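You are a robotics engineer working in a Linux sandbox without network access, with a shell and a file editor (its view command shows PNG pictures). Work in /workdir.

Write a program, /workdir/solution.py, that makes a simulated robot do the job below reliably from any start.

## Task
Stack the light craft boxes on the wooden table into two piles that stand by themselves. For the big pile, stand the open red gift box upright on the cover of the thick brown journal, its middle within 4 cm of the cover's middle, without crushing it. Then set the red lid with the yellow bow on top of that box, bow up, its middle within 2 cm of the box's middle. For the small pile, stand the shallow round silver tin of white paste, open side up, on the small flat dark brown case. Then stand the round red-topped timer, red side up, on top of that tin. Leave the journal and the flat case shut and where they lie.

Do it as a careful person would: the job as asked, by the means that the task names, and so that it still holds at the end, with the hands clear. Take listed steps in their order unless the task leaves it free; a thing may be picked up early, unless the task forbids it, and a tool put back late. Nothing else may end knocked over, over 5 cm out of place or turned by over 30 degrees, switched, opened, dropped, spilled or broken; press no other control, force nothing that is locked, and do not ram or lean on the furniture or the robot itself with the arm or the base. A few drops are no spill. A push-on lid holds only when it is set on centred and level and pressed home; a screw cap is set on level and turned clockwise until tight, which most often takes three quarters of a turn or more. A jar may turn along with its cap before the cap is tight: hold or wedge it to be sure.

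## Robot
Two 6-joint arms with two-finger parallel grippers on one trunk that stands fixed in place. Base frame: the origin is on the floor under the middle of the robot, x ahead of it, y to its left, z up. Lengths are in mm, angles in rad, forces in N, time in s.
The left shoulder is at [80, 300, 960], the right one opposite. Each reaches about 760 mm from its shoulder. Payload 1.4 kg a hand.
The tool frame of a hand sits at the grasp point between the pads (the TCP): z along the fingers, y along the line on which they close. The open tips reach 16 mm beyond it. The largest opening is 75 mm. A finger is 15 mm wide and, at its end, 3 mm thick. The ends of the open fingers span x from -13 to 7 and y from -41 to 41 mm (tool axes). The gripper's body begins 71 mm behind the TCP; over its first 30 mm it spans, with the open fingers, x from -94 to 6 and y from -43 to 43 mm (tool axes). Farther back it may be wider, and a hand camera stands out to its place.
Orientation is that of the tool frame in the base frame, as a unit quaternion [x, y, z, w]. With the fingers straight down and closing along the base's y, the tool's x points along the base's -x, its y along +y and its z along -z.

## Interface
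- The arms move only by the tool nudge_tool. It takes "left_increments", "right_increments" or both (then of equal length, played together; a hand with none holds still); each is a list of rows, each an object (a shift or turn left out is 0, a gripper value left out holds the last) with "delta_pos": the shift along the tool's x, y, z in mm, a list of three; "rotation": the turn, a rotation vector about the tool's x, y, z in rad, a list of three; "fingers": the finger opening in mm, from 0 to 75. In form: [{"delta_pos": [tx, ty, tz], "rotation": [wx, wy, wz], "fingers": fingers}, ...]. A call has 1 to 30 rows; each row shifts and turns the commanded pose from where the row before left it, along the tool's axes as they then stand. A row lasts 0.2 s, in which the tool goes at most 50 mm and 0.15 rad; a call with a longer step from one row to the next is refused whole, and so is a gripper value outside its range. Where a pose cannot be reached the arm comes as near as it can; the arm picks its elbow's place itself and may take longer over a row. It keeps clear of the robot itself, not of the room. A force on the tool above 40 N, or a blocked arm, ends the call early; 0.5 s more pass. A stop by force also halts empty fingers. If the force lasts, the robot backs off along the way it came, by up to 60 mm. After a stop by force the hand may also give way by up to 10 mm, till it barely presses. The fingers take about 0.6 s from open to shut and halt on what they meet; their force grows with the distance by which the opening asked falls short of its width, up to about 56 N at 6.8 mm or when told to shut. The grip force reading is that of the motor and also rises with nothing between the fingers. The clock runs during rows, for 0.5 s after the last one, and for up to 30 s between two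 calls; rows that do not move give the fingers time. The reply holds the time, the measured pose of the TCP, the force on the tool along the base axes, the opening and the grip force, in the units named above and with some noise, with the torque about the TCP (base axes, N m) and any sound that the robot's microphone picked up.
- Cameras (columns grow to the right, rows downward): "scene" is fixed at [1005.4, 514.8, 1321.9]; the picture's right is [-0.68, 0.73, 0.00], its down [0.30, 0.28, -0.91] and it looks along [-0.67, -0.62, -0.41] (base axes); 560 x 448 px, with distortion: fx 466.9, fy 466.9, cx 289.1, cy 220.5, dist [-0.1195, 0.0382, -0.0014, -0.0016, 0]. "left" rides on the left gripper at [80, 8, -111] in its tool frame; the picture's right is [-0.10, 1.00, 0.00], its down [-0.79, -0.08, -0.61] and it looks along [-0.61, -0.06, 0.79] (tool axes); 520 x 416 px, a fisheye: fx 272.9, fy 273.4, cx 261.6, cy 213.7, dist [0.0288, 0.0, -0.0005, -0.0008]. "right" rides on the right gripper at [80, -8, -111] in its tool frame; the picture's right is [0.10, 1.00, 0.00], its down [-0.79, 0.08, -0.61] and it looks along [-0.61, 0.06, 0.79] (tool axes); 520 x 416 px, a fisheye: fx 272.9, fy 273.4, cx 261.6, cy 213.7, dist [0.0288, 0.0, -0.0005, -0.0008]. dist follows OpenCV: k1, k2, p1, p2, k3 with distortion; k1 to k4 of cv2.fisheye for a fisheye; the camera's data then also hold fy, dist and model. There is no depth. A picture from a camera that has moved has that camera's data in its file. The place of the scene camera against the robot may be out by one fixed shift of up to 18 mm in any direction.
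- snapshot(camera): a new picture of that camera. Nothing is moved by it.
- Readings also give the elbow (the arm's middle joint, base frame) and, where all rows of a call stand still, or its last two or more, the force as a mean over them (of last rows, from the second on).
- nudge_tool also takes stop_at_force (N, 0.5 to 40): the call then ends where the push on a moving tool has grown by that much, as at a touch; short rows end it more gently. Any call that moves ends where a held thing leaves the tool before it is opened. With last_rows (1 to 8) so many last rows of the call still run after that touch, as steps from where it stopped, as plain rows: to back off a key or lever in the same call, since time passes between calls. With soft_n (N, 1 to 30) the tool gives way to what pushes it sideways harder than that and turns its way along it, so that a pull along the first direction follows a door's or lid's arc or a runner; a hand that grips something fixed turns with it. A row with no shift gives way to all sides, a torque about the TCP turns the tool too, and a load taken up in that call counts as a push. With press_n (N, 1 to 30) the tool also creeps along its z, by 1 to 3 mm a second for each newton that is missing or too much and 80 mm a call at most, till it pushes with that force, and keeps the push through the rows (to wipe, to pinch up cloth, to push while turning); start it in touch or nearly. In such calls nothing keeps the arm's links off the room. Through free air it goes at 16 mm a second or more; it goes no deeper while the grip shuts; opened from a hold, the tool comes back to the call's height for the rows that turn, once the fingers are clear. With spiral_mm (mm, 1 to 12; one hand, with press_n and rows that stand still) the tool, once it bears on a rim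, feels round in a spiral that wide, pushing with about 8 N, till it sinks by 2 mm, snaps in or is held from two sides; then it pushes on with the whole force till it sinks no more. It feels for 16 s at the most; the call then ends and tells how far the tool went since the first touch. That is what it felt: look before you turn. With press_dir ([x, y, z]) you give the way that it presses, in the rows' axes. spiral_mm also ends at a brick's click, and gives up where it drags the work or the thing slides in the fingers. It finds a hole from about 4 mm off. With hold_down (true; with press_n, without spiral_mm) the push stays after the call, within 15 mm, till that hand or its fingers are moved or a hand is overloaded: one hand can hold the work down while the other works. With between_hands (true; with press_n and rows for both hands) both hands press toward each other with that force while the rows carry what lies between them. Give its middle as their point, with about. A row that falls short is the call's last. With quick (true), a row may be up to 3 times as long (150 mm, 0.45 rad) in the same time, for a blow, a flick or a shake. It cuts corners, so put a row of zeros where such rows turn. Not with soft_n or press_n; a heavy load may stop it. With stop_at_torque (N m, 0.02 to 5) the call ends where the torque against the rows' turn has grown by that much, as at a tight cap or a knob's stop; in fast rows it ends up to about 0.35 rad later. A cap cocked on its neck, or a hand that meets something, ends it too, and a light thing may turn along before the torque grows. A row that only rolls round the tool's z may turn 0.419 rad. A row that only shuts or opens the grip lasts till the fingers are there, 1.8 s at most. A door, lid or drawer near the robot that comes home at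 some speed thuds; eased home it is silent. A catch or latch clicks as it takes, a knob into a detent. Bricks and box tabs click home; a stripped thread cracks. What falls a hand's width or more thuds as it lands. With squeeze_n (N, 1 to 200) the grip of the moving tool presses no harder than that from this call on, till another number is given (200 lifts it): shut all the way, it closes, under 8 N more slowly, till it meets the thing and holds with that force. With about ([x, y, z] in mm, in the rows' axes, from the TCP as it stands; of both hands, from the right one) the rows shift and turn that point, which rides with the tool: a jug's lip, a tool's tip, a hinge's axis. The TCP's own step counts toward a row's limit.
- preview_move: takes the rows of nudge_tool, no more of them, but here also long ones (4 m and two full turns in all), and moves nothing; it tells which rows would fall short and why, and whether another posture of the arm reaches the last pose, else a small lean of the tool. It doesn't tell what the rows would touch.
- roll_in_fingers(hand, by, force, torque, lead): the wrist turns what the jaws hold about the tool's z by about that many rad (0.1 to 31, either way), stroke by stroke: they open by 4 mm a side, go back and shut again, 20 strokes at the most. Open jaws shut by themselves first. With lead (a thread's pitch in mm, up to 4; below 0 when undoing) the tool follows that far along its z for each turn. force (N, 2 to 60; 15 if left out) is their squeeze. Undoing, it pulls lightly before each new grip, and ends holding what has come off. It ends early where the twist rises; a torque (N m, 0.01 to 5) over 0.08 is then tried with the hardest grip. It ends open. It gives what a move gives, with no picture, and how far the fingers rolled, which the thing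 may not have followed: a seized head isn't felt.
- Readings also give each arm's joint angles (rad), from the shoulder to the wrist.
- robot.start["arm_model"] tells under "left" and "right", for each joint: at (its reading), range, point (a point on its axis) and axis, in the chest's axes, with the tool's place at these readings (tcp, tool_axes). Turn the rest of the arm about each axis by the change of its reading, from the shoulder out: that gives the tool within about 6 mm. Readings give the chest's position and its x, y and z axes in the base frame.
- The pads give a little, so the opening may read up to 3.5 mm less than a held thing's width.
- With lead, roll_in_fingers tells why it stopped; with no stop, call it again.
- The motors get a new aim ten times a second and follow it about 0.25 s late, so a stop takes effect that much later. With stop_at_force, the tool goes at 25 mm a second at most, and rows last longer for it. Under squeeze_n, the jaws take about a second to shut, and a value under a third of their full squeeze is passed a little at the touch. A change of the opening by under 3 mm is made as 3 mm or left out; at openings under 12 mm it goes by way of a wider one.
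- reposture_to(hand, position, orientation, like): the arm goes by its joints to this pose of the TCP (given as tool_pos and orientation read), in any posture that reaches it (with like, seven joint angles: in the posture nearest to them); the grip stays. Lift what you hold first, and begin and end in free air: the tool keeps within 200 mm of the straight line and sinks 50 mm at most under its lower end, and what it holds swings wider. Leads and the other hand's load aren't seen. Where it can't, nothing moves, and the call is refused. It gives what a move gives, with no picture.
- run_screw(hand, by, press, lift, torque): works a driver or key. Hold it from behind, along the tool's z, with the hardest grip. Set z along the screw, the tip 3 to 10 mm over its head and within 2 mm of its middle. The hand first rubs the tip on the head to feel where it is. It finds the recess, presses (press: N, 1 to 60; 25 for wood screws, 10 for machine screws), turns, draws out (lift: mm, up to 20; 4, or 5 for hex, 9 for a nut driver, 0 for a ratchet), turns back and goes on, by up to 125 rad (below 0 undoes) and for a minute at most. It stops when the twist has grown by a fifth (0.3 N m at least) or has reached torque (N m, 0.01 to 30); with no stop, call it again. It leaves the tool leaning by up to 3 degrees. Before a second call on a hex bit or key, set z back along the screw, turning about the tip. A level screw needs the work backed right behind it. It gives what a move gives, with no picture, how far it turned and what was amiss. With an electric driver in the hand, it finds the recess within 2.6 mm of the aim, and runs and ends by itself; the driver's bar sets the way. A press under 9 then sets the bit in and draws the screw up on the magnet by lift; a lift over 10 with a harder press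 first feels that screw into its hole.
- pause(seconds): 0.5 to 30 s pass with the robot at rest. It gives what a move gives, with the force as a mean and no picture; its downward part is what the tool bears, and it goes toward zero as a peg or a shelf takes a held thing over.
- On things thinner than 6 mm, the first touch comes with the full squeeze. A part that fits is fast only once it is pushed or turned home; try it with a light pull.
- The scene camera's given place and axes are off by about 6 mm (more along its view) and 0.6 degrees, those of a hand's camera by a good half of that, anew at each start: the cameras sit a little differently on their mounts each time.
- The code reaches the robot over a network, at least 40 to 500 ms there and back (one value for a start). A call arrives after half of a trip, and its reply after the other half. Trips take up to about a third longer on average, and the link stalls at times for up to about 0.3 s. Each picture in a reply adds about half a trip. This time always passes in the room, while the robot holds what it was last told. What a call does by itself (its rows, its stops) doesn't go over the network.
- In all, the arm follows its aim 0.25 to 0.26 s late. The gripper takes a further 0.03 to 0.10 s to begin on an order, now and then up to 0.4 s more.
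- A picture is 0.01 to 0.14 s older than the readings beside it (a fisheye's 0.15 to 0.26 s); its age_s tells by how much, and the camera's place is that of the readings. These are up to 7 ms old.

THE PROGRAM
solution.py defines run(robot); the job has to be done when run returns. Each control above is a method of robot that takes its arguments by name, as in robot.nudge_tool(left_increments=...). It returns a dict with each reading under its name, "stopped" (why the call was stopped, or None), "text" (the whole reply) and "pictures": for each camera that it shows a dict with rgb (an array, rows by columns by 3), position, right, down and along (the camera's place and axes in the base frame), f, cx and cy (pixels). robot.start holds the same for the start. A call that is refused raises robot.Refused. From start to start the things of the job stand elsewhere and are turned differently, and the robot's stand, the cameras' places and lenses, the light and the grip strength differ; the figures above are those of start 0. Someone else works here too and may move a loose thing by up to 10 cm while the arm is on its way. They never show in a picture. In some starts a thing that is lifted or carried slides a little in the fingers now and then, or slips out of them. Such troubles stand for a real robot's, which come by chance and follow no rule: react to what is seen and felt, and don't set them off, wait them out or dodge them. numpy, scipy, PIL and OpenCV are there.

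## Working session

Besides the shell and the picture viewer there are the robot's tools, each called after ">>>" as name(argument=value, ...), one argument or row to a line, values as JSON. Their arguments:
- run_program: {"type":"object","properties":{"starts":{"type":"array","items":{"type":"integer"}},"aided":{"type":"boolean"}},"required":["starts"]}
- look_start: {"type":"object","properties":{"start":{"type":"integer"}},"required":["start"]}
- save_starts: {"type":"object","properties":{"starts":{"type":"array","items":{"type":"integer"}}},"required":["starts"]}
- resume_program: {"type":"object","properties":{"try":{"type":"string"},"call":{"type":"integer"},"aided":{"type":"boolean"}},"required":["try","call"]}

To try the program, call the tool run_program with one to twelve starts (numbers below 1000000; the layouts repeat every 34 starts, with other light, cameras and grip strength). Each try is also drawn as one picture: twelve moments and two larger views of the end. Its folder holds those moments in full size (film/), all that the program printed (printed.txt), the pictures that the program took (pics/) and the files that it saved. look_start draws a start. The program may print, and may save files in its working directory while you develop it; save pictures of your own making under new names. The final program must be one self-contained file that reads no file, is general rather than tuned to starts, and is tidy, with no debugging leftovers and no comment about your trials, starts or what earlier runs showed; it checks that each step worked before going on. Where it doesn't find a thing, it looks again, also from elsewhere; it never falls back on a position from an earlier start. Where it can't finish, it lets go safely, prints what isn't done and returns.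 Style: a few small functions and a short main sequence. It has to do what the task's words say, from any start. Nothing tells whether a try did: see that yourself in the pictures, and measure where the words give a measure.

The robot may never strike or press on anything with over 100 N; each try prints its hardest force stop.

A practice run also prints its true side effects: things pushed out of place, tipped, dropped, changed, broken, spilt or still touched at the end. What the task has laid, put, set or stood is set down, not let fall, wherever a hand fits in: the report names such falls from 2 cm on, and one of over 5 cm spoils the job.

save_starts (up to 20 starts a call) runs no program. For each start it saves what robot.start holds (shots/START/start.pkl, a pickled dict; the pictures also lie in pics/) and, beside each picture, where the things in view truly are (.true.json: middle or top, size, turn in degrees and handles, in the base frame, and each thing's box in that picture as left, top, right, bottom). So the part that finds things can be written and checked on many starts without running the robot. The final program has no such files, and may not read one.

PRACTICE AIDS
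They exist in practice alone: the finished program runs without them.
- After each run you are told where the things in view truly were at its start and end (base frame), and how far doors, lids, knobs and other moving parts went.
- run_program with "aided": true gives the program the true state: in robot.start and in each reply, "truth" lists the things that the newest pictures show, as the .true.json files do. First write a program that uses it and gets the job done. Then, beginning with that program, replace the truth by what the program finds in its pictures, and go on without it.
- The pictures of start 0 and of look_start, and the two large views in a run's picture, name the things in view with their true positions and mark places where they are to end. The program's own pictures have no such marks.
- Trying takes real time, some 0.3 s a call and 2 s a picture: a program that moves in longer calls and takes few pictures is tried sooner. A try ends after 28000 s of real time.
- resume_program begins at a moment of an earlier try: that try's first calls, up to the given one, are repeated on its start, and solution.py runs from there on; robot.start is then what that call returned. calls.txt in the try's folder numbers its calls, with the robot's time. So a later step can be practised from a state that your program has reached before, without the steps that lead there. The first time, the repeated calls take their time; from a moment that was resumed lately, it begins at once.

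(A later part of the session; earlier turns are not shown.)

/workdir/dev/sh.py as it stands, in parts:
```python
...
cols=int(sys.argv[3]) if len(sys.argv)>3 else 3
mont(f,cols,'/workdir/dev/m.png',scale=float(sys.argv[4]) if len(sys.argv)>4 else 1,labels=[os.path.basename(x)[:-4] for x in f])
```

>>> run_program(
  starts=[1000,1003,1006,1009,1012,1017,1020,1023,1026,1029],
  aided=false,
)

```text
start 1000: the program ran to its end; ended at 241 s after 176 calls; force stops 0; side effects: none; picture: runs/036_start1000/film.png
truly, at the start (base frame, mm): keepsake box middle [434.0, -359.0, 848.0], turned -141.0 degrees; junk journal cover top [711.0, -203.0, 837.0], turned 107.0 degrees; box lid middle [439.0, -149.0, 826.0], turned 35.0 degrees; tin of solid paste middle [421.0, 74.0, 812.0], turned 171.0 degrees; ink pad middle [572.0, 90.0, 807.0], turned -94.0 degrees; kitchen timer middle [552.0, 231.0, 817.0], turned 158.0 degrees; dial middle [552.0, 231.0, 848.0], turned to 0.0 degrees (shut 0.0, open 355.0); ink pad lid middle [572.0, 90.0, 814.0], turned to -0.0 degrees (shut 0.0, open 180.0); wooden clapper middle [498.0, 580.0, 821.0], turned -90.0 degrees
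truly, at the end (base frame, mm): keepsake box middle [721.0, -210.0, 886.0], turned -89.0 degrees; box lid middle [722.0, -209.0, 934.0], turned 1.0 degrees; tin of solid paste middle [578.0, 90.0, 828.0], turned -178.0 degrees; ink pad middle [572.0, 90.0, 807.0], turned -94.0 degrees; kitchen timer middle [578.0, 89.0, 853.0], turned 138.0 degrees; dial middle [578.0, 89.0, 884.0], turned to 0.0 degrees (shut 0.0, open 355.0); ink pad lid middle [572.0, 90.0, 814.0], turned to -0.0 degrees (shut 0.0, open 180.0)
truly, parts that move: dial turns from 0 (shut) to 355 (open) degrees: 0 at the start, 0 to 0 on the way, 0 at the end; ink pad lid turns from 0 (shut) to 180 (open) degrees: -0 at the start, -0 to -0 on the way, -0 at the end; journal cover turns from 0 (shut) to 115 (open) degrees: -0 at the start, -0 to -0 on the way, -0 at the end; trigger turns from 0 (shut) to 17 (open) degrees: -0 at the start, -0 to -0 on the way, -0 at the end; filler flap turns from 0 (shut) to 125 (open) degrees: 0 at the start, 0 to 0 on the way, 0 at the end; spray button slides from 0 (shut) to 5 (open) mm: -0 at the start, -0 to -0 on the way, -0 at the end; steam dial turns from 0 (shut) to 120 (open) degrees: 0 at the start, 0 to 0 on the way, 0 at the end; heat dial turns from 0 (shut) to 270 (open) degrees: 0 at the start, 0 to 0 on the way, 0 at the end

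start 1003: the program ran to its end; ended at 250 s after 200 calls; force stops 0; side effects: none; picture: runs/036_start1003/film.png
truly, at the start (base frame, mm): keepsake box middle [389.0, -260.0, 848.0], turned 78.0 degrees; junk journal cover top [636.0, -149.0, 837.0], turned -30.0 degrees; box lid middle [373.0, -76.0, 826.0], turned 9.0 degrees; tin of solid paste middle [359.0, 85.0, 812.0], turned -6.0 degrees; ink pad middle [475.0, 61.0, 807.0], turned -9.0 degrees; kitchen timer middle [483.0, 254.0, 817.0], turned -25.0 degrees; dial middle [483.0, 254.0, 848.0], turned to 0.0 degrees (shut 0.0, open 355.0); ink pad lid middle [475.0, 61.0, 814.0], turned to -0.0 degrees (shut 0.0, open 180.0); wooden clapper middle [448.0, 630.0, 821.0], turned -90.0 degrees; spray button middle [743.0, 300.0, 943.0], slid to -0.0 (shut 0.0, open 5.0)
truly, at the end (base frame, mm): keepsake box middle [641.0, -156.0, 886.0], turned 98.0 degrees; box lid middle [641.0, -155.0, 934.0], turned 9.0 degrees; tin of solid paste middle [480.0, 56.0, 828.0], turned -2.0 degrees; ink pad middle [476.0, 61.0, 807.0], turned -9.0 degrees; kitchen timer middle [481.0, 55.0, 853.0], turned -52.0 degrees; dial middle [481.0, 55.0, 884.0], turned to 0.0 degrees (shut 0.0, open 355.0); ink pad lid middle [476.0, 61.0, 814.0], turned to -0.0 degrees (shut 0.0, open 180.0); journal cover middle [636.0, -149.0, 836.0], turned to -0.0 degrees (shut 0.0, open 115.0); junk journal middle [639.0, -151.0, 817.0], turned -30.0 degrees
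truly, parts that move: dial turns from 0 (shut) to 355 (open) degrees: 0 at the start, 0 to 0 on the way, 0 at the end; ink pad lid turns from 0 (shut) to 180 (open) degrees: -0 at the start, -0 to -0 on the way, -0 at the end; spray button slides from 0 (shut) to 5 (open) mm: -0 at the start, -0 to -0 on the way, -0 at the end; journal cover turns from 0 (shut) to 115 (open) degrees: -0 at the start, -0 to -0 on the way, -0 at the end; trigger turns from 0 (shut) to 17 (open) degrees: -0 at the start, -0 to -0 on the way, -0 at the end; filler flap turns from 0 (shut) to 125 (open) degrees: 0 at the start, 0 to 0 on the way, 0 at the end; steam dial turns from 0 (shut) to 120 (open) degrees: 0 at the start, 0 to 0 on the way, 0 at the end; heat dial turns from 0 (shut) to 270 (open) degrees: 0 at the start, 0 to 0 on the way, 0 at the end
Trying again: the tin is no longer where it was.

start 1006: the program ran to its end; ended at 336 s after 233 calls; force stops 0; side effects: none; picture: runs/036_start1006/film.png
truly, at the start (base frame, mm): keepsake box middle [430.0, -348.0, 848.0], turned 94.0 degrees; junk journal cover top [654.0, -115.0, 837.0], turned -102.0 degrees; box lid middle [437.0, -178.0, 826.0], turned 173.0 degrees; tin of solid paste middle [415.0, 9.0, 812.0], turned -83.0 degrees; ink pad middle [580.0, 90.0, 807.0], turned -75.0 degrees; kitchen timer middle [488.0, 223.0, 817.0], turned -2.0 degrees; dial middle [488.0, 223.0, 848.0], turned to 0.0 degrees (shut 0.0, open 355.0); ink pad lid middle [580.0, 90.0, 814.0], turned to -0.0 degrees (shut 0.0, open 180.0); wooden clapper middle [498.0, 630.0, 821.0], turned -90.0 degrees
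truly, at the end (base frame, mm): keepsake box middle [664.0, -117.0, 886.0], turned 100.0 degrees; box lid middle [664.0, -116.0, 934.0], turned -170.0 degrees; tin of solid paste middle [594.0, 85.0, 828.0], turned -107.0 degrees; ink pad middle [587.0, 89.0, 807.0], turned -74.0 degrees; kitchen timer middle [595.0, 85.0, 853.0], turned -18.0 degrees; dial middle [595.0, 85.0, 884.0], turned to 0.0 degrees (shut 0.0, open 355.0); ink pad lid middle [587.0, 89.0, 814.0], turned to -0.0 degrees (shut 0.0, open 180.0)
truly, parts that move: dial turns from 0 (shut) to 355 (open) degrees: 0 at the start, 0 to 0 on the way, 0 at the end; ink pad lid turns from 0 (shut) to 180 (open) degrees: -0 at the start, -0 to -0 on the way, -0 at the end; journal cover turns from 0 (shut) to 115 (open) degrees: -0 at the start, -0 to -0 on the way, -0 at the end; trigger turns from 0 (shut) to 17 (open) degrees: -0 at the start, -0 to -0 on the way, -0 at the end; filler flap turns from 0 (shut) to 125 (open) degrees: 0 at the start, 0 to 0 on the way, 0 at the end; spray button slides from 0 (shut) to 5 (open) mm: -0 at the start, -0 to -0 on the way, -0 at the end; steam dial turns from 0 (shut) to 120 (open) degrees: 0 at the start, 0 to 0 on the way, 0 at the end; heat dial turns from 0 (shut) to 270 (open) degrees: 0 at the start, 0 to 0 on the way, 0 at the end
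Trying again: the left hand has lost its load.
Trying again: the left hand has lost its load.

start 1009: the program ran to its end; ended at 265 s after 181 calls; force stops 0; side effects: none; picture: runs/036_start1009/film.png
truly, at the start (base frame, mm): keepsake box middle [450.0, -273.0, 848.0], turned 24.0 degrees; junk journal cover top [733.0, -45.0, 837.0], turned 96.0 degrees; box lid middle [362.0, -63.0, 826.0], turned -177.0 degrees; tin of solid paste middle [379.0, 84.0, 812.0], turned 101.0 degrees; ink pad middle [503.0, 132.0, 807.0], turned 12.0 degrees; kitchen timer middle [365.0, 207.0, 817.0], turned -49.0 degrees; dial middle [365.0, 207.0, 848.0], turned to 0.0 degrees (shut 0.0, open 355.0); ink pad lid middle [503.0, 132.0, 814.0], turned to -0.0 degrees (shut 0.0, open 180.0); filler flap middle [740.0, 338.0, 914.0], turned to 0.0 degrees (shut 0.0, open 125.0); spray button middle [743.0, 350.0, 943.0], slid to -0.0 (shut 0.0, open 5.0); steam dial middle [747.0, 369.0, 945.0], turned to 0.0 degrees (shut 0.0, open 120.0); iron middle [757.0, 412.0, 880.0], turned -103.0 degrees; heat dial middle [760.0, 426.0, 885.0], turned to 0.0 degrees (shut 0.0, open 270.0); wooden clapper middle [448.0, 680.0, 821.0], turned -90.0 degrees; wool pressing mat middle [800.0, 403.0, 810.0], turned -90.0 degrees; grey power button middle [777.0, 494.0, 931.0], slid to -0.0 (shut 0.0, open 2.0)
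truly, at the end (base frame, mm): keepsake box middle [718.0, -49.0, 886.0], turned 18.0 degrees; box lid middle [718.0, -49.0, 934.0], turned -162.0 degrees; tin of solid paste middle [514.0, 130.0, 828.0], turned 92.0 degrees; ink pad middle [506.0, 131.0, 807.0], turned 12.0 degrees; kitchen timer middle [515.0, 129.0, 853.0], turned -54.0 degrees; dial middle [515.0, 129.0, 884.0], turned to 0.0 degrees (shut 0.0, open 355.0); ink pad lid middle [506.0, 131.0, 814.0], turned to -0.0 degrees (shut 0.0, open 180.0)
truly, parts that move: dial turns from 0 (shut) to 355 (open) degrees: 0 at the start, 0 to 0 on the way, 0 at the end; ink pad lid turns from 0 (shut) to 180 (open) degrees: -0 at the start, -0 to -0 on the way, -0 at the end; filler flap turns from 0 (shut) to 125 (open) degrees: 0 at the start, 0 to 0 on the way, 0 at the end; spray button slides from 0 (shut) to 5 (open) mm: -0 at the start, -0 to -0 on the way, -0 at the end; steam dial turns from 0 (shut) to 120 (open) degrees: 0 at the start, 0 to 0 on the way, 0 at the end; heat dial turns from 0 (shut) to 270 (open) degrees: 0 at the start, 0 to 0 on the way, 0 at the end; grey power button slides from 0 (shut) to 2 (open) mm: -0 at the start, -0 to -0 on the way, -0 at the end; journal cover turns from 0 (shut) to 115 (open) degrees: -0 at the start, -0 to -0 on the way, -0 at the end

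start 1012: the program ran to its end; ended at 330 s after 254 calls; force stops 0; side effects: none; picture: runs/036_start1012/film.png
truly, at the start (base frame, mm): keepsake box middle [490.0, -364.0, 848.0], turned 70.0 degrees; junk journal cover top [716.0, -186.0, 837.0], turned -11.0 degrees; box lid middle [435.0, -185.0, 826.0], turned 80.0 degrees; tin of solid paste middle [439.0, 7.0, 812.0], turned 88.0 degrees; ink pad middle [550.0, 203.0, 807.0], turned -165.0 degrees; kitchen timer middle [428.0, 117.0, 817.0], turned 31.0 degrees; dial middle [428.0, 117.0, 848.0], turned to 0.0 degrees (shut 0.0, open 355.0); ink pad lid middle [550.0, 203.0, 814.0], turned to -0.0 degrees (shut 0.0, open 180.0); wooden clapper middle [498.0, 580.0, 821.0], turned -90.0 degrees
truly, at the end (base frame, mm): keepsake box middle [723.0, -193.0, 886.0], turned 94.0 degrees; box lid middle [723.0, -192.0, 934.0], turned 5.0 degrees; tin of solid paste middle [561.0, 201.0, 828.0], turned 52.0 degrees; ink pad middle [552.0, 203.0, 807.0], turned -165.0 degrees; kitchen timer middle [562.0, 202.0, 853.0], turned 46.0 degrees; dial middle [562.0, 202.0, 884.0], turned to 0.0 degrees (shut 0.0, open 355.0); ink pad lid middle [552.0, 203.0, 814.0], turned to -0.0 degrees (shut 0.0, open 180.0)
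truly, parts that move: dial turns from 0 (shut) to 355 (open) degrees: 0 at the start, 0 to 0 on the way, 0 at the end; ink pad lid turns from 0 (shut) to 180 (open) degrees: -0 at the start, -0 to -0 on the way, -0 at the end; journal cover turns from 0 (shut) to 115 (open) degrees: -0 at the start, -0 to -0 on the way, -0 at the end; trigger turns from 0 (shut) to 17 (open) degrees: -0 at the start, -0 to -0 on the way, -0 at the end; filler flap turns from 0 (shut) to 125 (open) degrees: 0 at the start, 0 to 0 on the way, 0 at the end; spray button slides from 0 (shut) to 5 (open) mm: -0 at the start, -0 to -0 on the way, -0 at the end; steam dial turns from 0 (shut) to 120 (open) degrees: 0 at the start, 0 to 0 on the way, 0 at the end; heat dial turns from 0 (shut) to 270 (open) degrees: 0 at the start, 0 to 0 on the way, 0 at the end
Trying again: the right hand has lost its load.
Trying again: the left hand has lost its load.
Trying again: the left hand has lost its load.

start 1017: the program ran to its end; ended at 301 s after 212 calls; force stops 0; side effects: none; picture: runs/036_start1017/film.png
truly, at the start (base frame, mm): keepsake box middle [513.0, -303.0, 848.0], turned 61.0 degrees; junk journal cover top [709.0, -187.0, 837.0], turned -179.0 degrees; box lid middle [508.0, -121.0, 826.0], turned 93.0 degrees; tin of solid paste middle [429.0, 47.0, 812.0], turned 106.0 degrees; ink pad middle [591.0, 164.0, 807.0], turned 83.0 degrees; kitchen timer middle [393.0, 238.0, 817.0], turned 38.0 degrees; dial middle [393.0, 238.0, 848.0], turned to 0.0 degrees (shut 0.0, open 355.0); ink pad lid middle [591.0, 164.0, 814.0], turned to -0.0 degrees (shut 0.0, open 180.0); wooden clapper middle [498.0, 580.0, 821.0], turned -90.0 degrees
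truly, at the end (base frame, mm): keepsake box middle [720.0, -191.0, 886.0], turned 94.0 degrees; box lid middle [721.0, -190.0, 934.0], turned 4.0 degrees; tin of solid paste middle [596.0, 164.0, 828.0], turned 130.0 degrees; ink pad middle [592.0, 164.0, 807.0], turned 83.0 degrees; kitchen timer middle [597.0, 163.0, 853.0], turned 49.0 degrees; dial middle [597.0, 163.0, 884.0], turned to 0.0 degrees (shut 0.0, open 355.0); ink pad lid middle [592.0, 164.0, 814.0], turned to -0.0 degrees (shut 0.0, open 180.0)
truly, parts that move: dial turns from 0 (shut) to 355 (open) degrees: 0 at the start, 0 to 0 on the way, 0 at the end; ink pad lid turns from 0 (shut) to 180 (open) degrees: -0 at the start, -0 to -0 on the way, -0 at the end; journal cover turns from 0 (shut) to 115 (open) degrees: -0 at the start, -0 to -0 on the way, -0 at the end; trigger turns from 0 (shut) to 17 (open) degrees: -0 at the start, -0 to -0 on the way, -0 at the end; filler flap turns from 0 (shut) to 125 (open) degrees: 0 at the start, 0 to 0 on the way, 0 at the end; spray button slides from 0 (shut) to 5 (open) mm: -0 at the start, -0 to -0 on the way, -0 at the end; steam dial turns from 0 (shut) to 120 (open) degrees: 0 at the start, 0 to 0 on the way, 0 at the end; heat dial turns from 0 (shut) to 270 (open) degrees: 0 at the start, 0 to 0 on the way, 0 at the end

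start 1020: the program ran to its end; ended at 229 s after 185 calls; force stops 0; side effects: none; picture: runs/036_start1020/film.png
truly, at the start (base frame, mm): keepsake box middle [468.0, -333.0, 848.0], turned 32.0 degrees; junk journal cover top [665.0, -157.0, 837.0], turned 178.0 degrees; box lid middle [432.0, -123.0, 826.0], turned -96.0 degrees; tin of solid paste middle [428.0, 52.0, 812.0], turned -35.0 degrees; ink pad middle [565.0, 32.0, 807.0], turned 117.0 degrees; kitchen timer middle [469.0, 231.0, 817.0], turned -61.0 degrees; dial middle [469.0, 231.0, 848.0], turned to 0.0 degrees (shut 0.0, open 355.0); ink pad lid middle [565.0, 32.0, 814.0], turned to -0.0 degrees (shut 0.0, open 180.0); wooden clapper middle [498.0, 630.0, 821.0], turned -90.0 degrees
truly, at the end (base frame, mm): keepsake box middle [670.0, -156.0, 886.0], turned 7.0 degrees; box lid middle [671.0, -156.0, 934.0], turned -173.0 degrees; tin of solid paste middle [576.0, 26.0, 828.0], turned -40.0 degrees; ink pad middle [566.0, 31.0, 807.0], turned 117.0 degrees; kitchen timer middle [576.0, 25.0, 853.0], turned -79.0 degrees; dial middle [576.0, 25.0, 884.0], turned to 0.0 degrees (shut 0.0, open 355.0); ink pad lid middle [566.0, 31.0, 814.0], turned to -0.0 degrees (shut 0.0, open 180.0)
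truly, parts that move: dial turns from 0 (shut) to 355 (open) degrees: 0 at the start, 0 to 0 on the way, 0 at the end; ink pad lid turns from 0 (shut) to 180 (open) degrees: -0 at the start, -0 to -0 on the way, -0 at the end; journal cover turns from 0 (shut) to 115 (open) degrees: -0 at the start, -0 to -0 on the way, -0 at the end; trigger turns from 0 (shut) to 17 (open) degrees: -0 at the start, -0 to -0 on the way, -0 at the end; filler flap turns from 0 (shut) to 125 (open) degrees: 0 at the start, 0 to 0 on the way, 0 at the end; spray button slides from 0 (shut) to 5 (open) mm: -0 at the start, -0 to -0 on the way, -0 at the end; steam dial turns from 0 (shut) to 120 (open) degrees: 0 at the start, 0 to 0 on the way, 0 at the end; heat dial turns from 0 (shut) to 270 (open) degrees: 0 at the start, 0 to 0 on the way, 0 at the end

start 1023: the program ran to its end; ended at 260 s after 181 calls; force stops 0; side effects: none; picture: runs/036_start1023/film.png
truly, at the start (base frame, mm): keepsake box middle [550.0, -336.0, 848.0], turned -51.0 degrees; junk journal cover top [701.0, -114.0, 837.0], turned 84.0 degrees; box lid middle [419.0, -31.0, 826.0], turned 0.0 degrees; tin of solid paste middle [395.0, 156.0, 812.0], turned 169.0 degrees; ink pad middle [542.0, 141.0, 807.0], turned 97.0 degrees; kitchen timer middle [483.0, 274.0, 817.0], turned -129.0 degrees; dial middle [483.0, 274.0, 848.0], turned to 0.0 degrees (shut 0.0, open 355.0); ink pad lid middle [542.0, 141.0, 814.0], turned to -0.0 degrees (shut 0.0, open 180.0); wooden clapper middle [498.0, 630.0, 821.0], turned -90.0 degrees; filler flap middle [790.0, 288.0, 914.0], turned to 0.0 degrees (shut 0.0, open 125.0); spray button middle [793.0, 300.0, 943.0], slid to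 -0.0 (shut 0.0, open 5.0); steam dial middle [797.0, 319.0, 945.0], turned to 0.0 degrees (shut 0.0, open 120.0); iron middle [807.0, 362.0, 880.0], turned -102.0 degrees; heat dial middle [810.0, 376.0, 885.0], turned to 0.0 degrees (shut 0.0, open 270.0); filling cup middle [710.0, -362.0, 847.0], turned 90.0 degrees
truly, at the end (base frame, mm): keepsake box middle [711.0, -114.0, 886.0], turned -79.0 degrees; box lid middle [711.0, -114.0, 934.0], turned 11.0 degrees; tin of solid paste middle [547.0, 143.0, 828.0], turned -179.0 degrees; ink pad middle [543.0, 140.0, 807.0], turned 97.0 degrees; kitchen timer middle [548.0, 142.0, 853.0], turned -158.0 degrees; dial middle [548.0, 142.0, 884.0], turned to 0.2 degrees (shut 0.0, open 355.0); ink pad lid middle [543.0, 140.0, 814.0], turned to -0.0 degrees (shut 0.0, open 180.0)
truly, parts that move: dial turns from 0 (shut) to 355 (open) degrees: 0 at the start, 0 to 0.2 on the way, 0.2 at the end; ink pad lid turns from 0 (shut) to 180 (open) degrees: -0 at the start, -0 to -0 on the way, -0 at the end; filler flap turns from 0 (shut) to 125 (open) degrees: 0 at the start, 0 to 0 on the way, 0 at the end; spray button slides from 0 (shut) to 5 (open) mm: -0 at the start, -0 to -0 on the way, -0 at the end; steam dial turns from 0 (shut) to 120 (open) degrees: 0 at the start, 0 to 0 on the way, 0 at the end; heat dial turns from 0 (shut) to 270 (open) degrees: 0 at the start, 0 to 0 on the way, 0 at the end; journal cover turns from 0 (shut) to 115 (open) degrees: -0 at the start, -0 to -0 on the way, -0 at the end; trigger turns from 0 (shut) to 17 (open) degrees: -0 at the start, -0 to -0 on the way, -0 at the end

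start 1026: the program ran to its end; ended at 230 s after 182 calls; force stops 0; side effects: none; picture: runs/036_start1026/film.png
truly, at the start (base frame, mm): keepsake box middle [463.0, -323.0, 848.0], turned -131.0 degrees; junk journal cover top [716.0, -144.0, 837.0], turned 119.0 degrees; box lid middle [421.0, -116.0, 826.0], turned -180.0 degrees; tin of solid paste middle [420.0, 81.0, 812.0], turned -84.0 degrees; ink pad middle [574.0, 133.0, 807.0], turned 75.0 degrees; kitchen timer middle [405.0, 281.0, 817.0], turned 65.0 degrees; dial middle [405.0, 281.0, 848.0], turned to 0.0 degrees (shut 0.0, open 355.0); ink pad lid middle [574.0, 133.0, 814.0], turned to -0.0 degrees (shut 0.0, open 180.0); wooden clapper middle [498.0, 630.0, 821.0], turned -90.0 degrees; filler flap middle [790.0, 288.0, 914.0], turned to 0.0 degrees (shut 0.0, open 125.0); spray button middle [793.0, 300.0, 943.0], slid to -0.0 (shut 0.0, open 5.0); steam dial middle [797.0, 319.0, 945.0], turned to 0.0 degrees (shut 0.0, open 120.0); iron middle [807.0, 362.0, 880.0], turned -102.0 degrees; heat dial middle [810.0, 376.0, 885.0], turned to 0.0 degrees (shut 0.0, open 270.0); filling cup middle [683.0, -335.0, 847.0], turned 90.0 degrees
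truly, at the end (base frame, mm): keepsake box middle [727.0, -147.0, 886.0], turned -83.0 degrees; box lid middle [728.0, -146.0, 934.0], turned -173.0 degrees; tin of solid paste middle [577.0, 134.0, 828.0], turned -68.0 degrees; ink pad middle [575.0, 132.0, 807.0], turned 75.0 degrees; kitchen timer middle [579.0, 133.0, 853.0], turned 50.0 degrees; dial middle [579.0, 133.0, 884.0], turned to 0.0 degrees (shut 0.0, open 355.0); ink pad lid middle [575.0, 132.0, 814.0], turned to -0.0 degrees (shut 0.0, open 180.0)
truly, parts that move: dial turns from 0 (shut) to 355 (open) degrees: 0 at the start, 0 to 0 on the way, 0 at the end; ink pad lid turns from 0 (shut) to 180 (open) degrees: -0 at the start, -0 to -0 on the way, -0 at the end; filler flap turns from 0 (shut) to 125 (open) degrees: 0 at the start, 0 to 0 on the way, 0 at the end; spray button slides from 0 (shut) to 5 (open) mm: -0 at the start, -0 to -0 on the way, -0 at the end; steam dial turns from 0 (shut) to 120 (open) degrees: 0 at the start, 0 to 0 on the way, 0 at the end; heat dial turns from 0 (shut) to 270 (open) degrees: 0 at the start, 0 to 0 on the way, 0 at the end; journal cover turns from 0 (shut) to 115 (open) degrees: -0 at the start, -0 to -0 on the way, -0 at the end; trigger turns from 0 (shut) to 17 (open) degrees: -0 at the start, -0 to -0 on the way, -0 at the end

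start 1029: the program ran to its end; ended at 229 s after 177 calls; force stops 0; side effects: none; picture: runs/036_start1029/film.png
truly, at the start (base frame, mm): keepsake box middle [465.0, -279.0, 848.0], turned 94.0 degrees; junk journal cover top [734.0, -141.0, 837.0], turned -97.0 degrees; box lid middle [528.0, -103.0, 826.0], turned -1.0 degrees; tin of solid paste middle [495.0, 26.0, 812.0], turned 161.0 degrees; ink pad middle [626.0, 185.0, 807.0], turned 95.0 degrees; kitchen timer middle [529.0, 375.0, 817.0], turned -80.0 degrees; dial middle [529.0, 375.0, 848.0], turned to 0.0 degrees (shut 0.0, open 355.0); ink pad lid middle [626.0, 185.0, 814.0], turned to -0.0 degrees (shut 0.0, open 180.0); wooden clapper middle [548.0, 680.0, 821.0], turned -90.0 degrees; filler flap middle [840.0, 338.0, 914.0], turned to 0.0 degrees (shut 0.0, open 125.0)
truly, at the end (base frame, mm): keepsake box middle [733.0, -148.0, 886.0], turned 96.0 degrees; box lid middle [733.0, -147.0, 934.0], turned 7.0 degrees; tin of solid paste middle [632.0, 184.0, 828.0], turned -180.0 degrees; ink pad middle [626.0, 185.0, 807.0], turned 95.0 degrees; kitchen timer middle [633.0, 184.0, 853.0], turned -105.0 degrees; dial middle [633.0, 184.0, 884.0], turned to 0.0 degrees (shut 0.0, open 355.0); ink pad lid middle [626.0, 185.0, 814.0], turned to -0.0 degrees (shut 0.0, open 180.0)
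truly, parts that move: dial turns from 0 (shut) to 355 (open) degrees: 0 at the start, 0 to 0 on the way, 0 at the end; ink pad lid turns from 0 (shut) to 180 (open) degrees: -0 at the start, -0 to -0 on the way, -0 at the end; filler flap turns from 0 (shut) to 125 (open) degrees: 0 at the start, 0 to 0 on the way, 0 at the end; journal cover turns from 0 (shut) to 115 (open) degrees: -0 at the start, -0 to -0 on the way, -0 at the end; trigger turns from 0 (shut) to 17 (open) degrees: -0 at the start, -0 to -0 on the way, -0 at the end; spray button slides from 0 (shut) to 5 (open) mm: -0 at the start, -0 to -0 on the way, -0 at the end; steam dial turns from 0 (shut) to 120 (open) degrees: 0 at the start, 0 to 0 on the way, 0 at the end; heat dial turns from 0 (shut) to 270 (open) degrees: 0 at the start, 0 to 0 on the way, 0 at the end
```

```bash
cd /workdir; cmp solution.py dev/core.py && echo same; python - <<'E'
import cv2,glob,numpy as np
T=[]
for d in sorted(glob.glob('runs/036_*')):
    im=cv2.imread(sorted(glob.glob(d+'/film/*.png'))[-1]); h,w=im.shape[:2]
    im=cv2.resize(im,(400,int(400*h/w)),interpolation=cv2.INTER_AREA); cv2.putText(im,d[-4:],(5,20),0,.7,(0,255,255),2); T.append(im)
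print(h,w)
T+=[np.zeros_like(T[0])]*2
cv2.imwrite('dev/m.png',np.vstack([np.hstack(T[i:i+4]) for i in (0,4,8)]))
E
```

```text
same
400 640
```

View /workdir/dev/m.png

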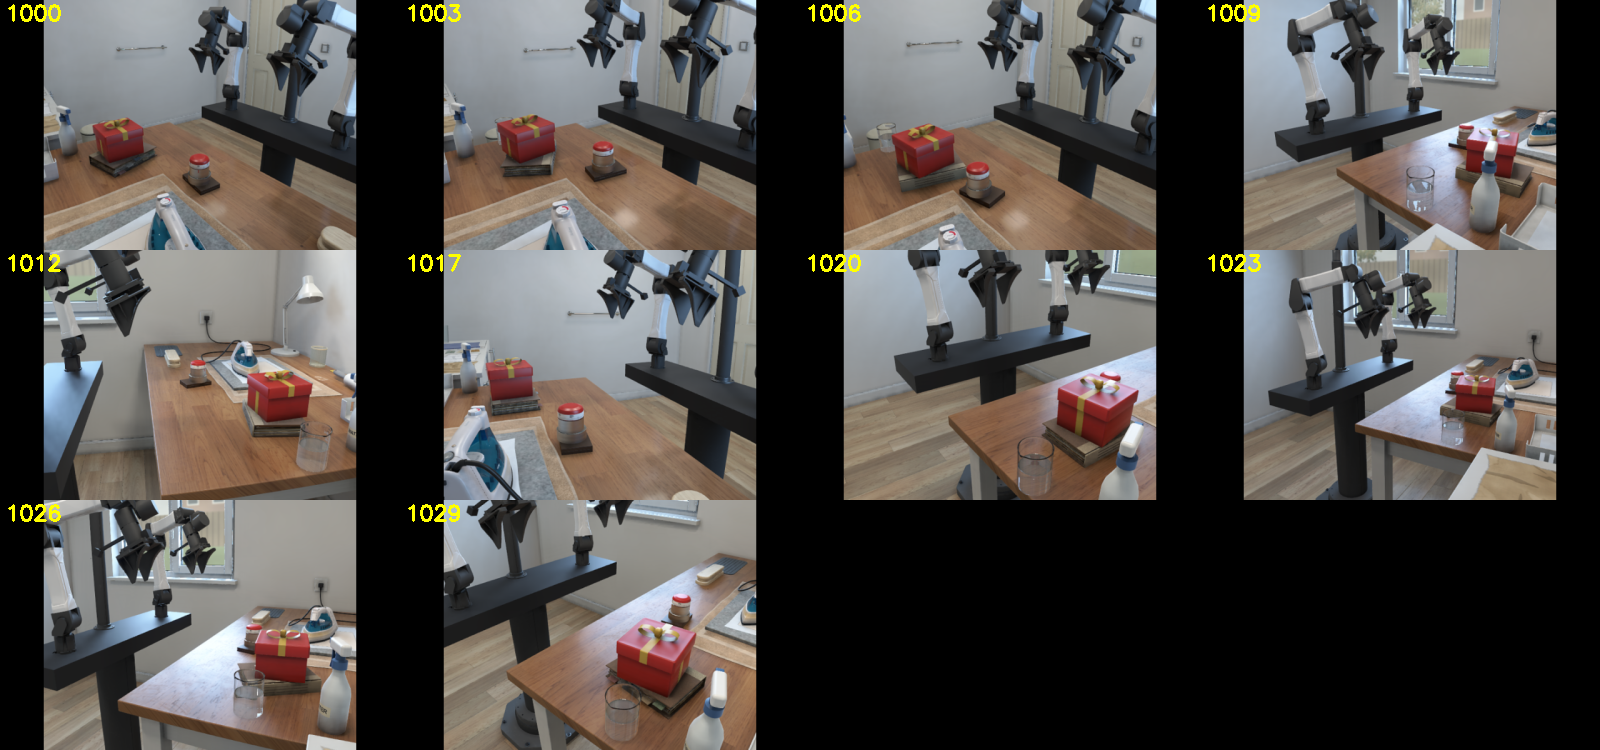

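View /workdir/runs/036_start1012/film.png

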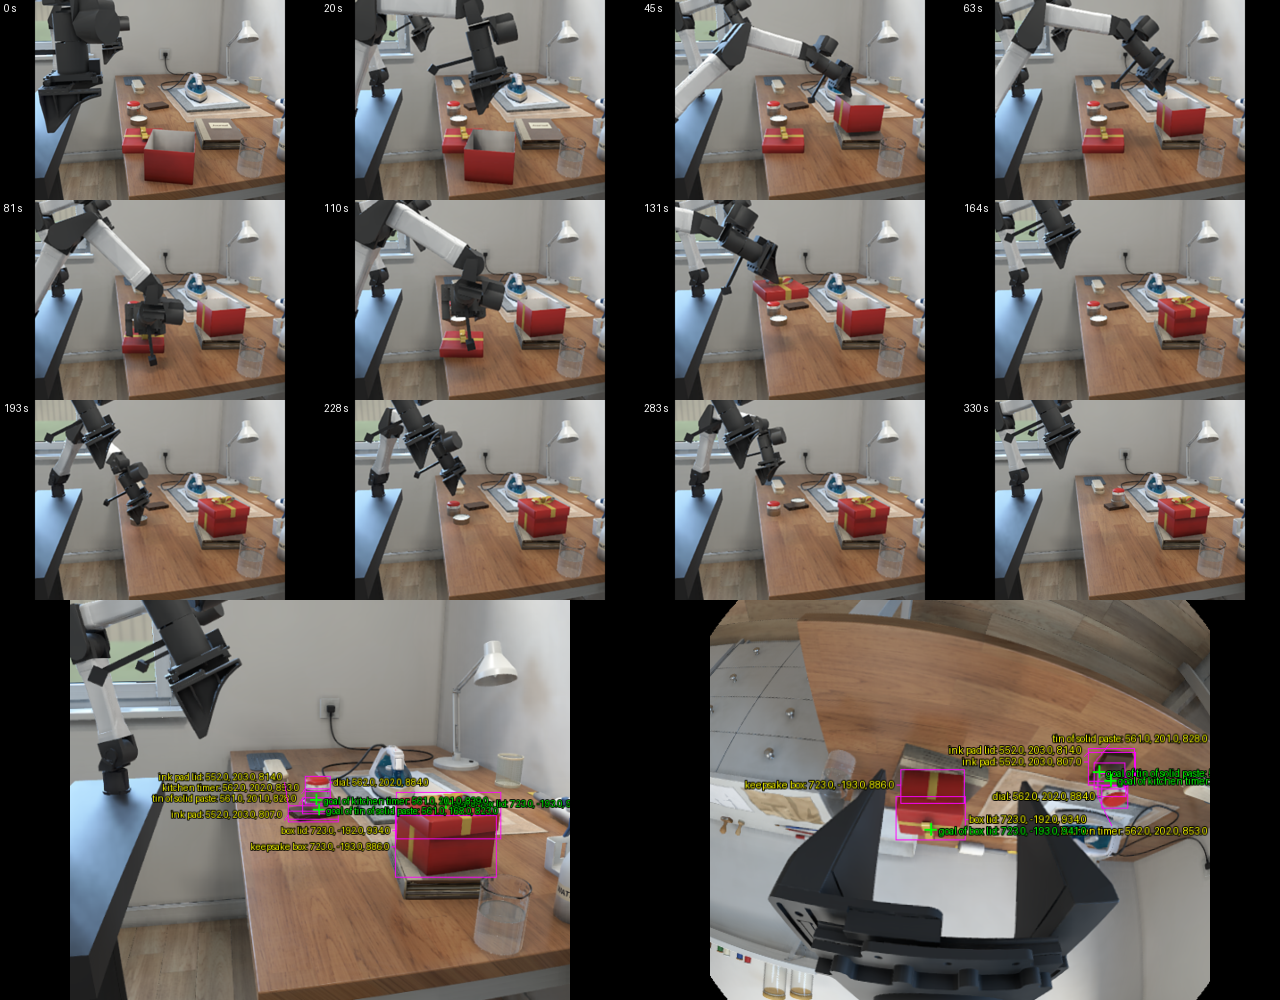

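```bash
cd /workdir && cmp solution.py dev/core.py && echo same && python3 -m py_compile solution.py && echo compiles && wc -l solution.py && grep -nE "open\(|pickle|truth|np\.load|imread|imwrite|\.save\(" solution.py; grep -nE "^(import|from) " solution.py; ls -d */ | head -20; tail -40 solution.py
```

```text
same
compiles
994 solution.py
10:from collections import namedtuple
11:from contextlib import suppress
12:from copy import copy
13:from itertools import product
15:import cv2
16:import numpy as np
17:from numpy.linalg import inv, norm
18:from scipy.linalg import block_diag
19:from scipy.spatial.transform import Rotation
__pycache__/
dev/
pics/
runs/
shots/
start0/

def stack(hand, pile):
    """Put the last thing of a pile on the one before, and try again till a look shows it there."""
    *lower, shape = pile
    for attempt in range(7):
        try:
            if not lower:
                find(hand, shape)
                return True
            base = lower[-1]
            find(hand, shape, (TABLE, hand.where(base)[2, 3] + base.top))
            if stands_on(hand, shape, base):
                return apart(hand.where(shape), hand.where(pile[0])) < 40
            uncovered = apart(hand.where(shape), hand.where(base)) > shape.size[0]
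            if attempt == 6 or attempt > 0 and uncovered and not stack(hand, lower):
                return False
            carry(hand, shape, base)
        except Trouble as trouble:
            print(f"Trying again: {trouble}.")
            with suppress(Trouble):
                let_go(hand)
    return False


def withdraw(hand):
    with suppress(Trouble):
        hand.move(raised(hand.tool, max(970 - hand.tool[2, 3], 0)), overview(hand))


def run(robot):
    right, left = Hand(robot, "right"), Hand(robot, "left")
    withdraw(right)
    withdraw(left)
    for hand, pile in [(right, (JOURNAL, BOX, LID)), (left, (CASE, TIN, TIMER))]:
        survey(hand, pile[0])
        for height in (1, 2, 3):
            if not stack(hand, pile[:height]):
                print("Not done: the pile of " + ", ".join(shape.name for shape in pile) + " is unfinished.")
                break
        withdraw(hand)
```

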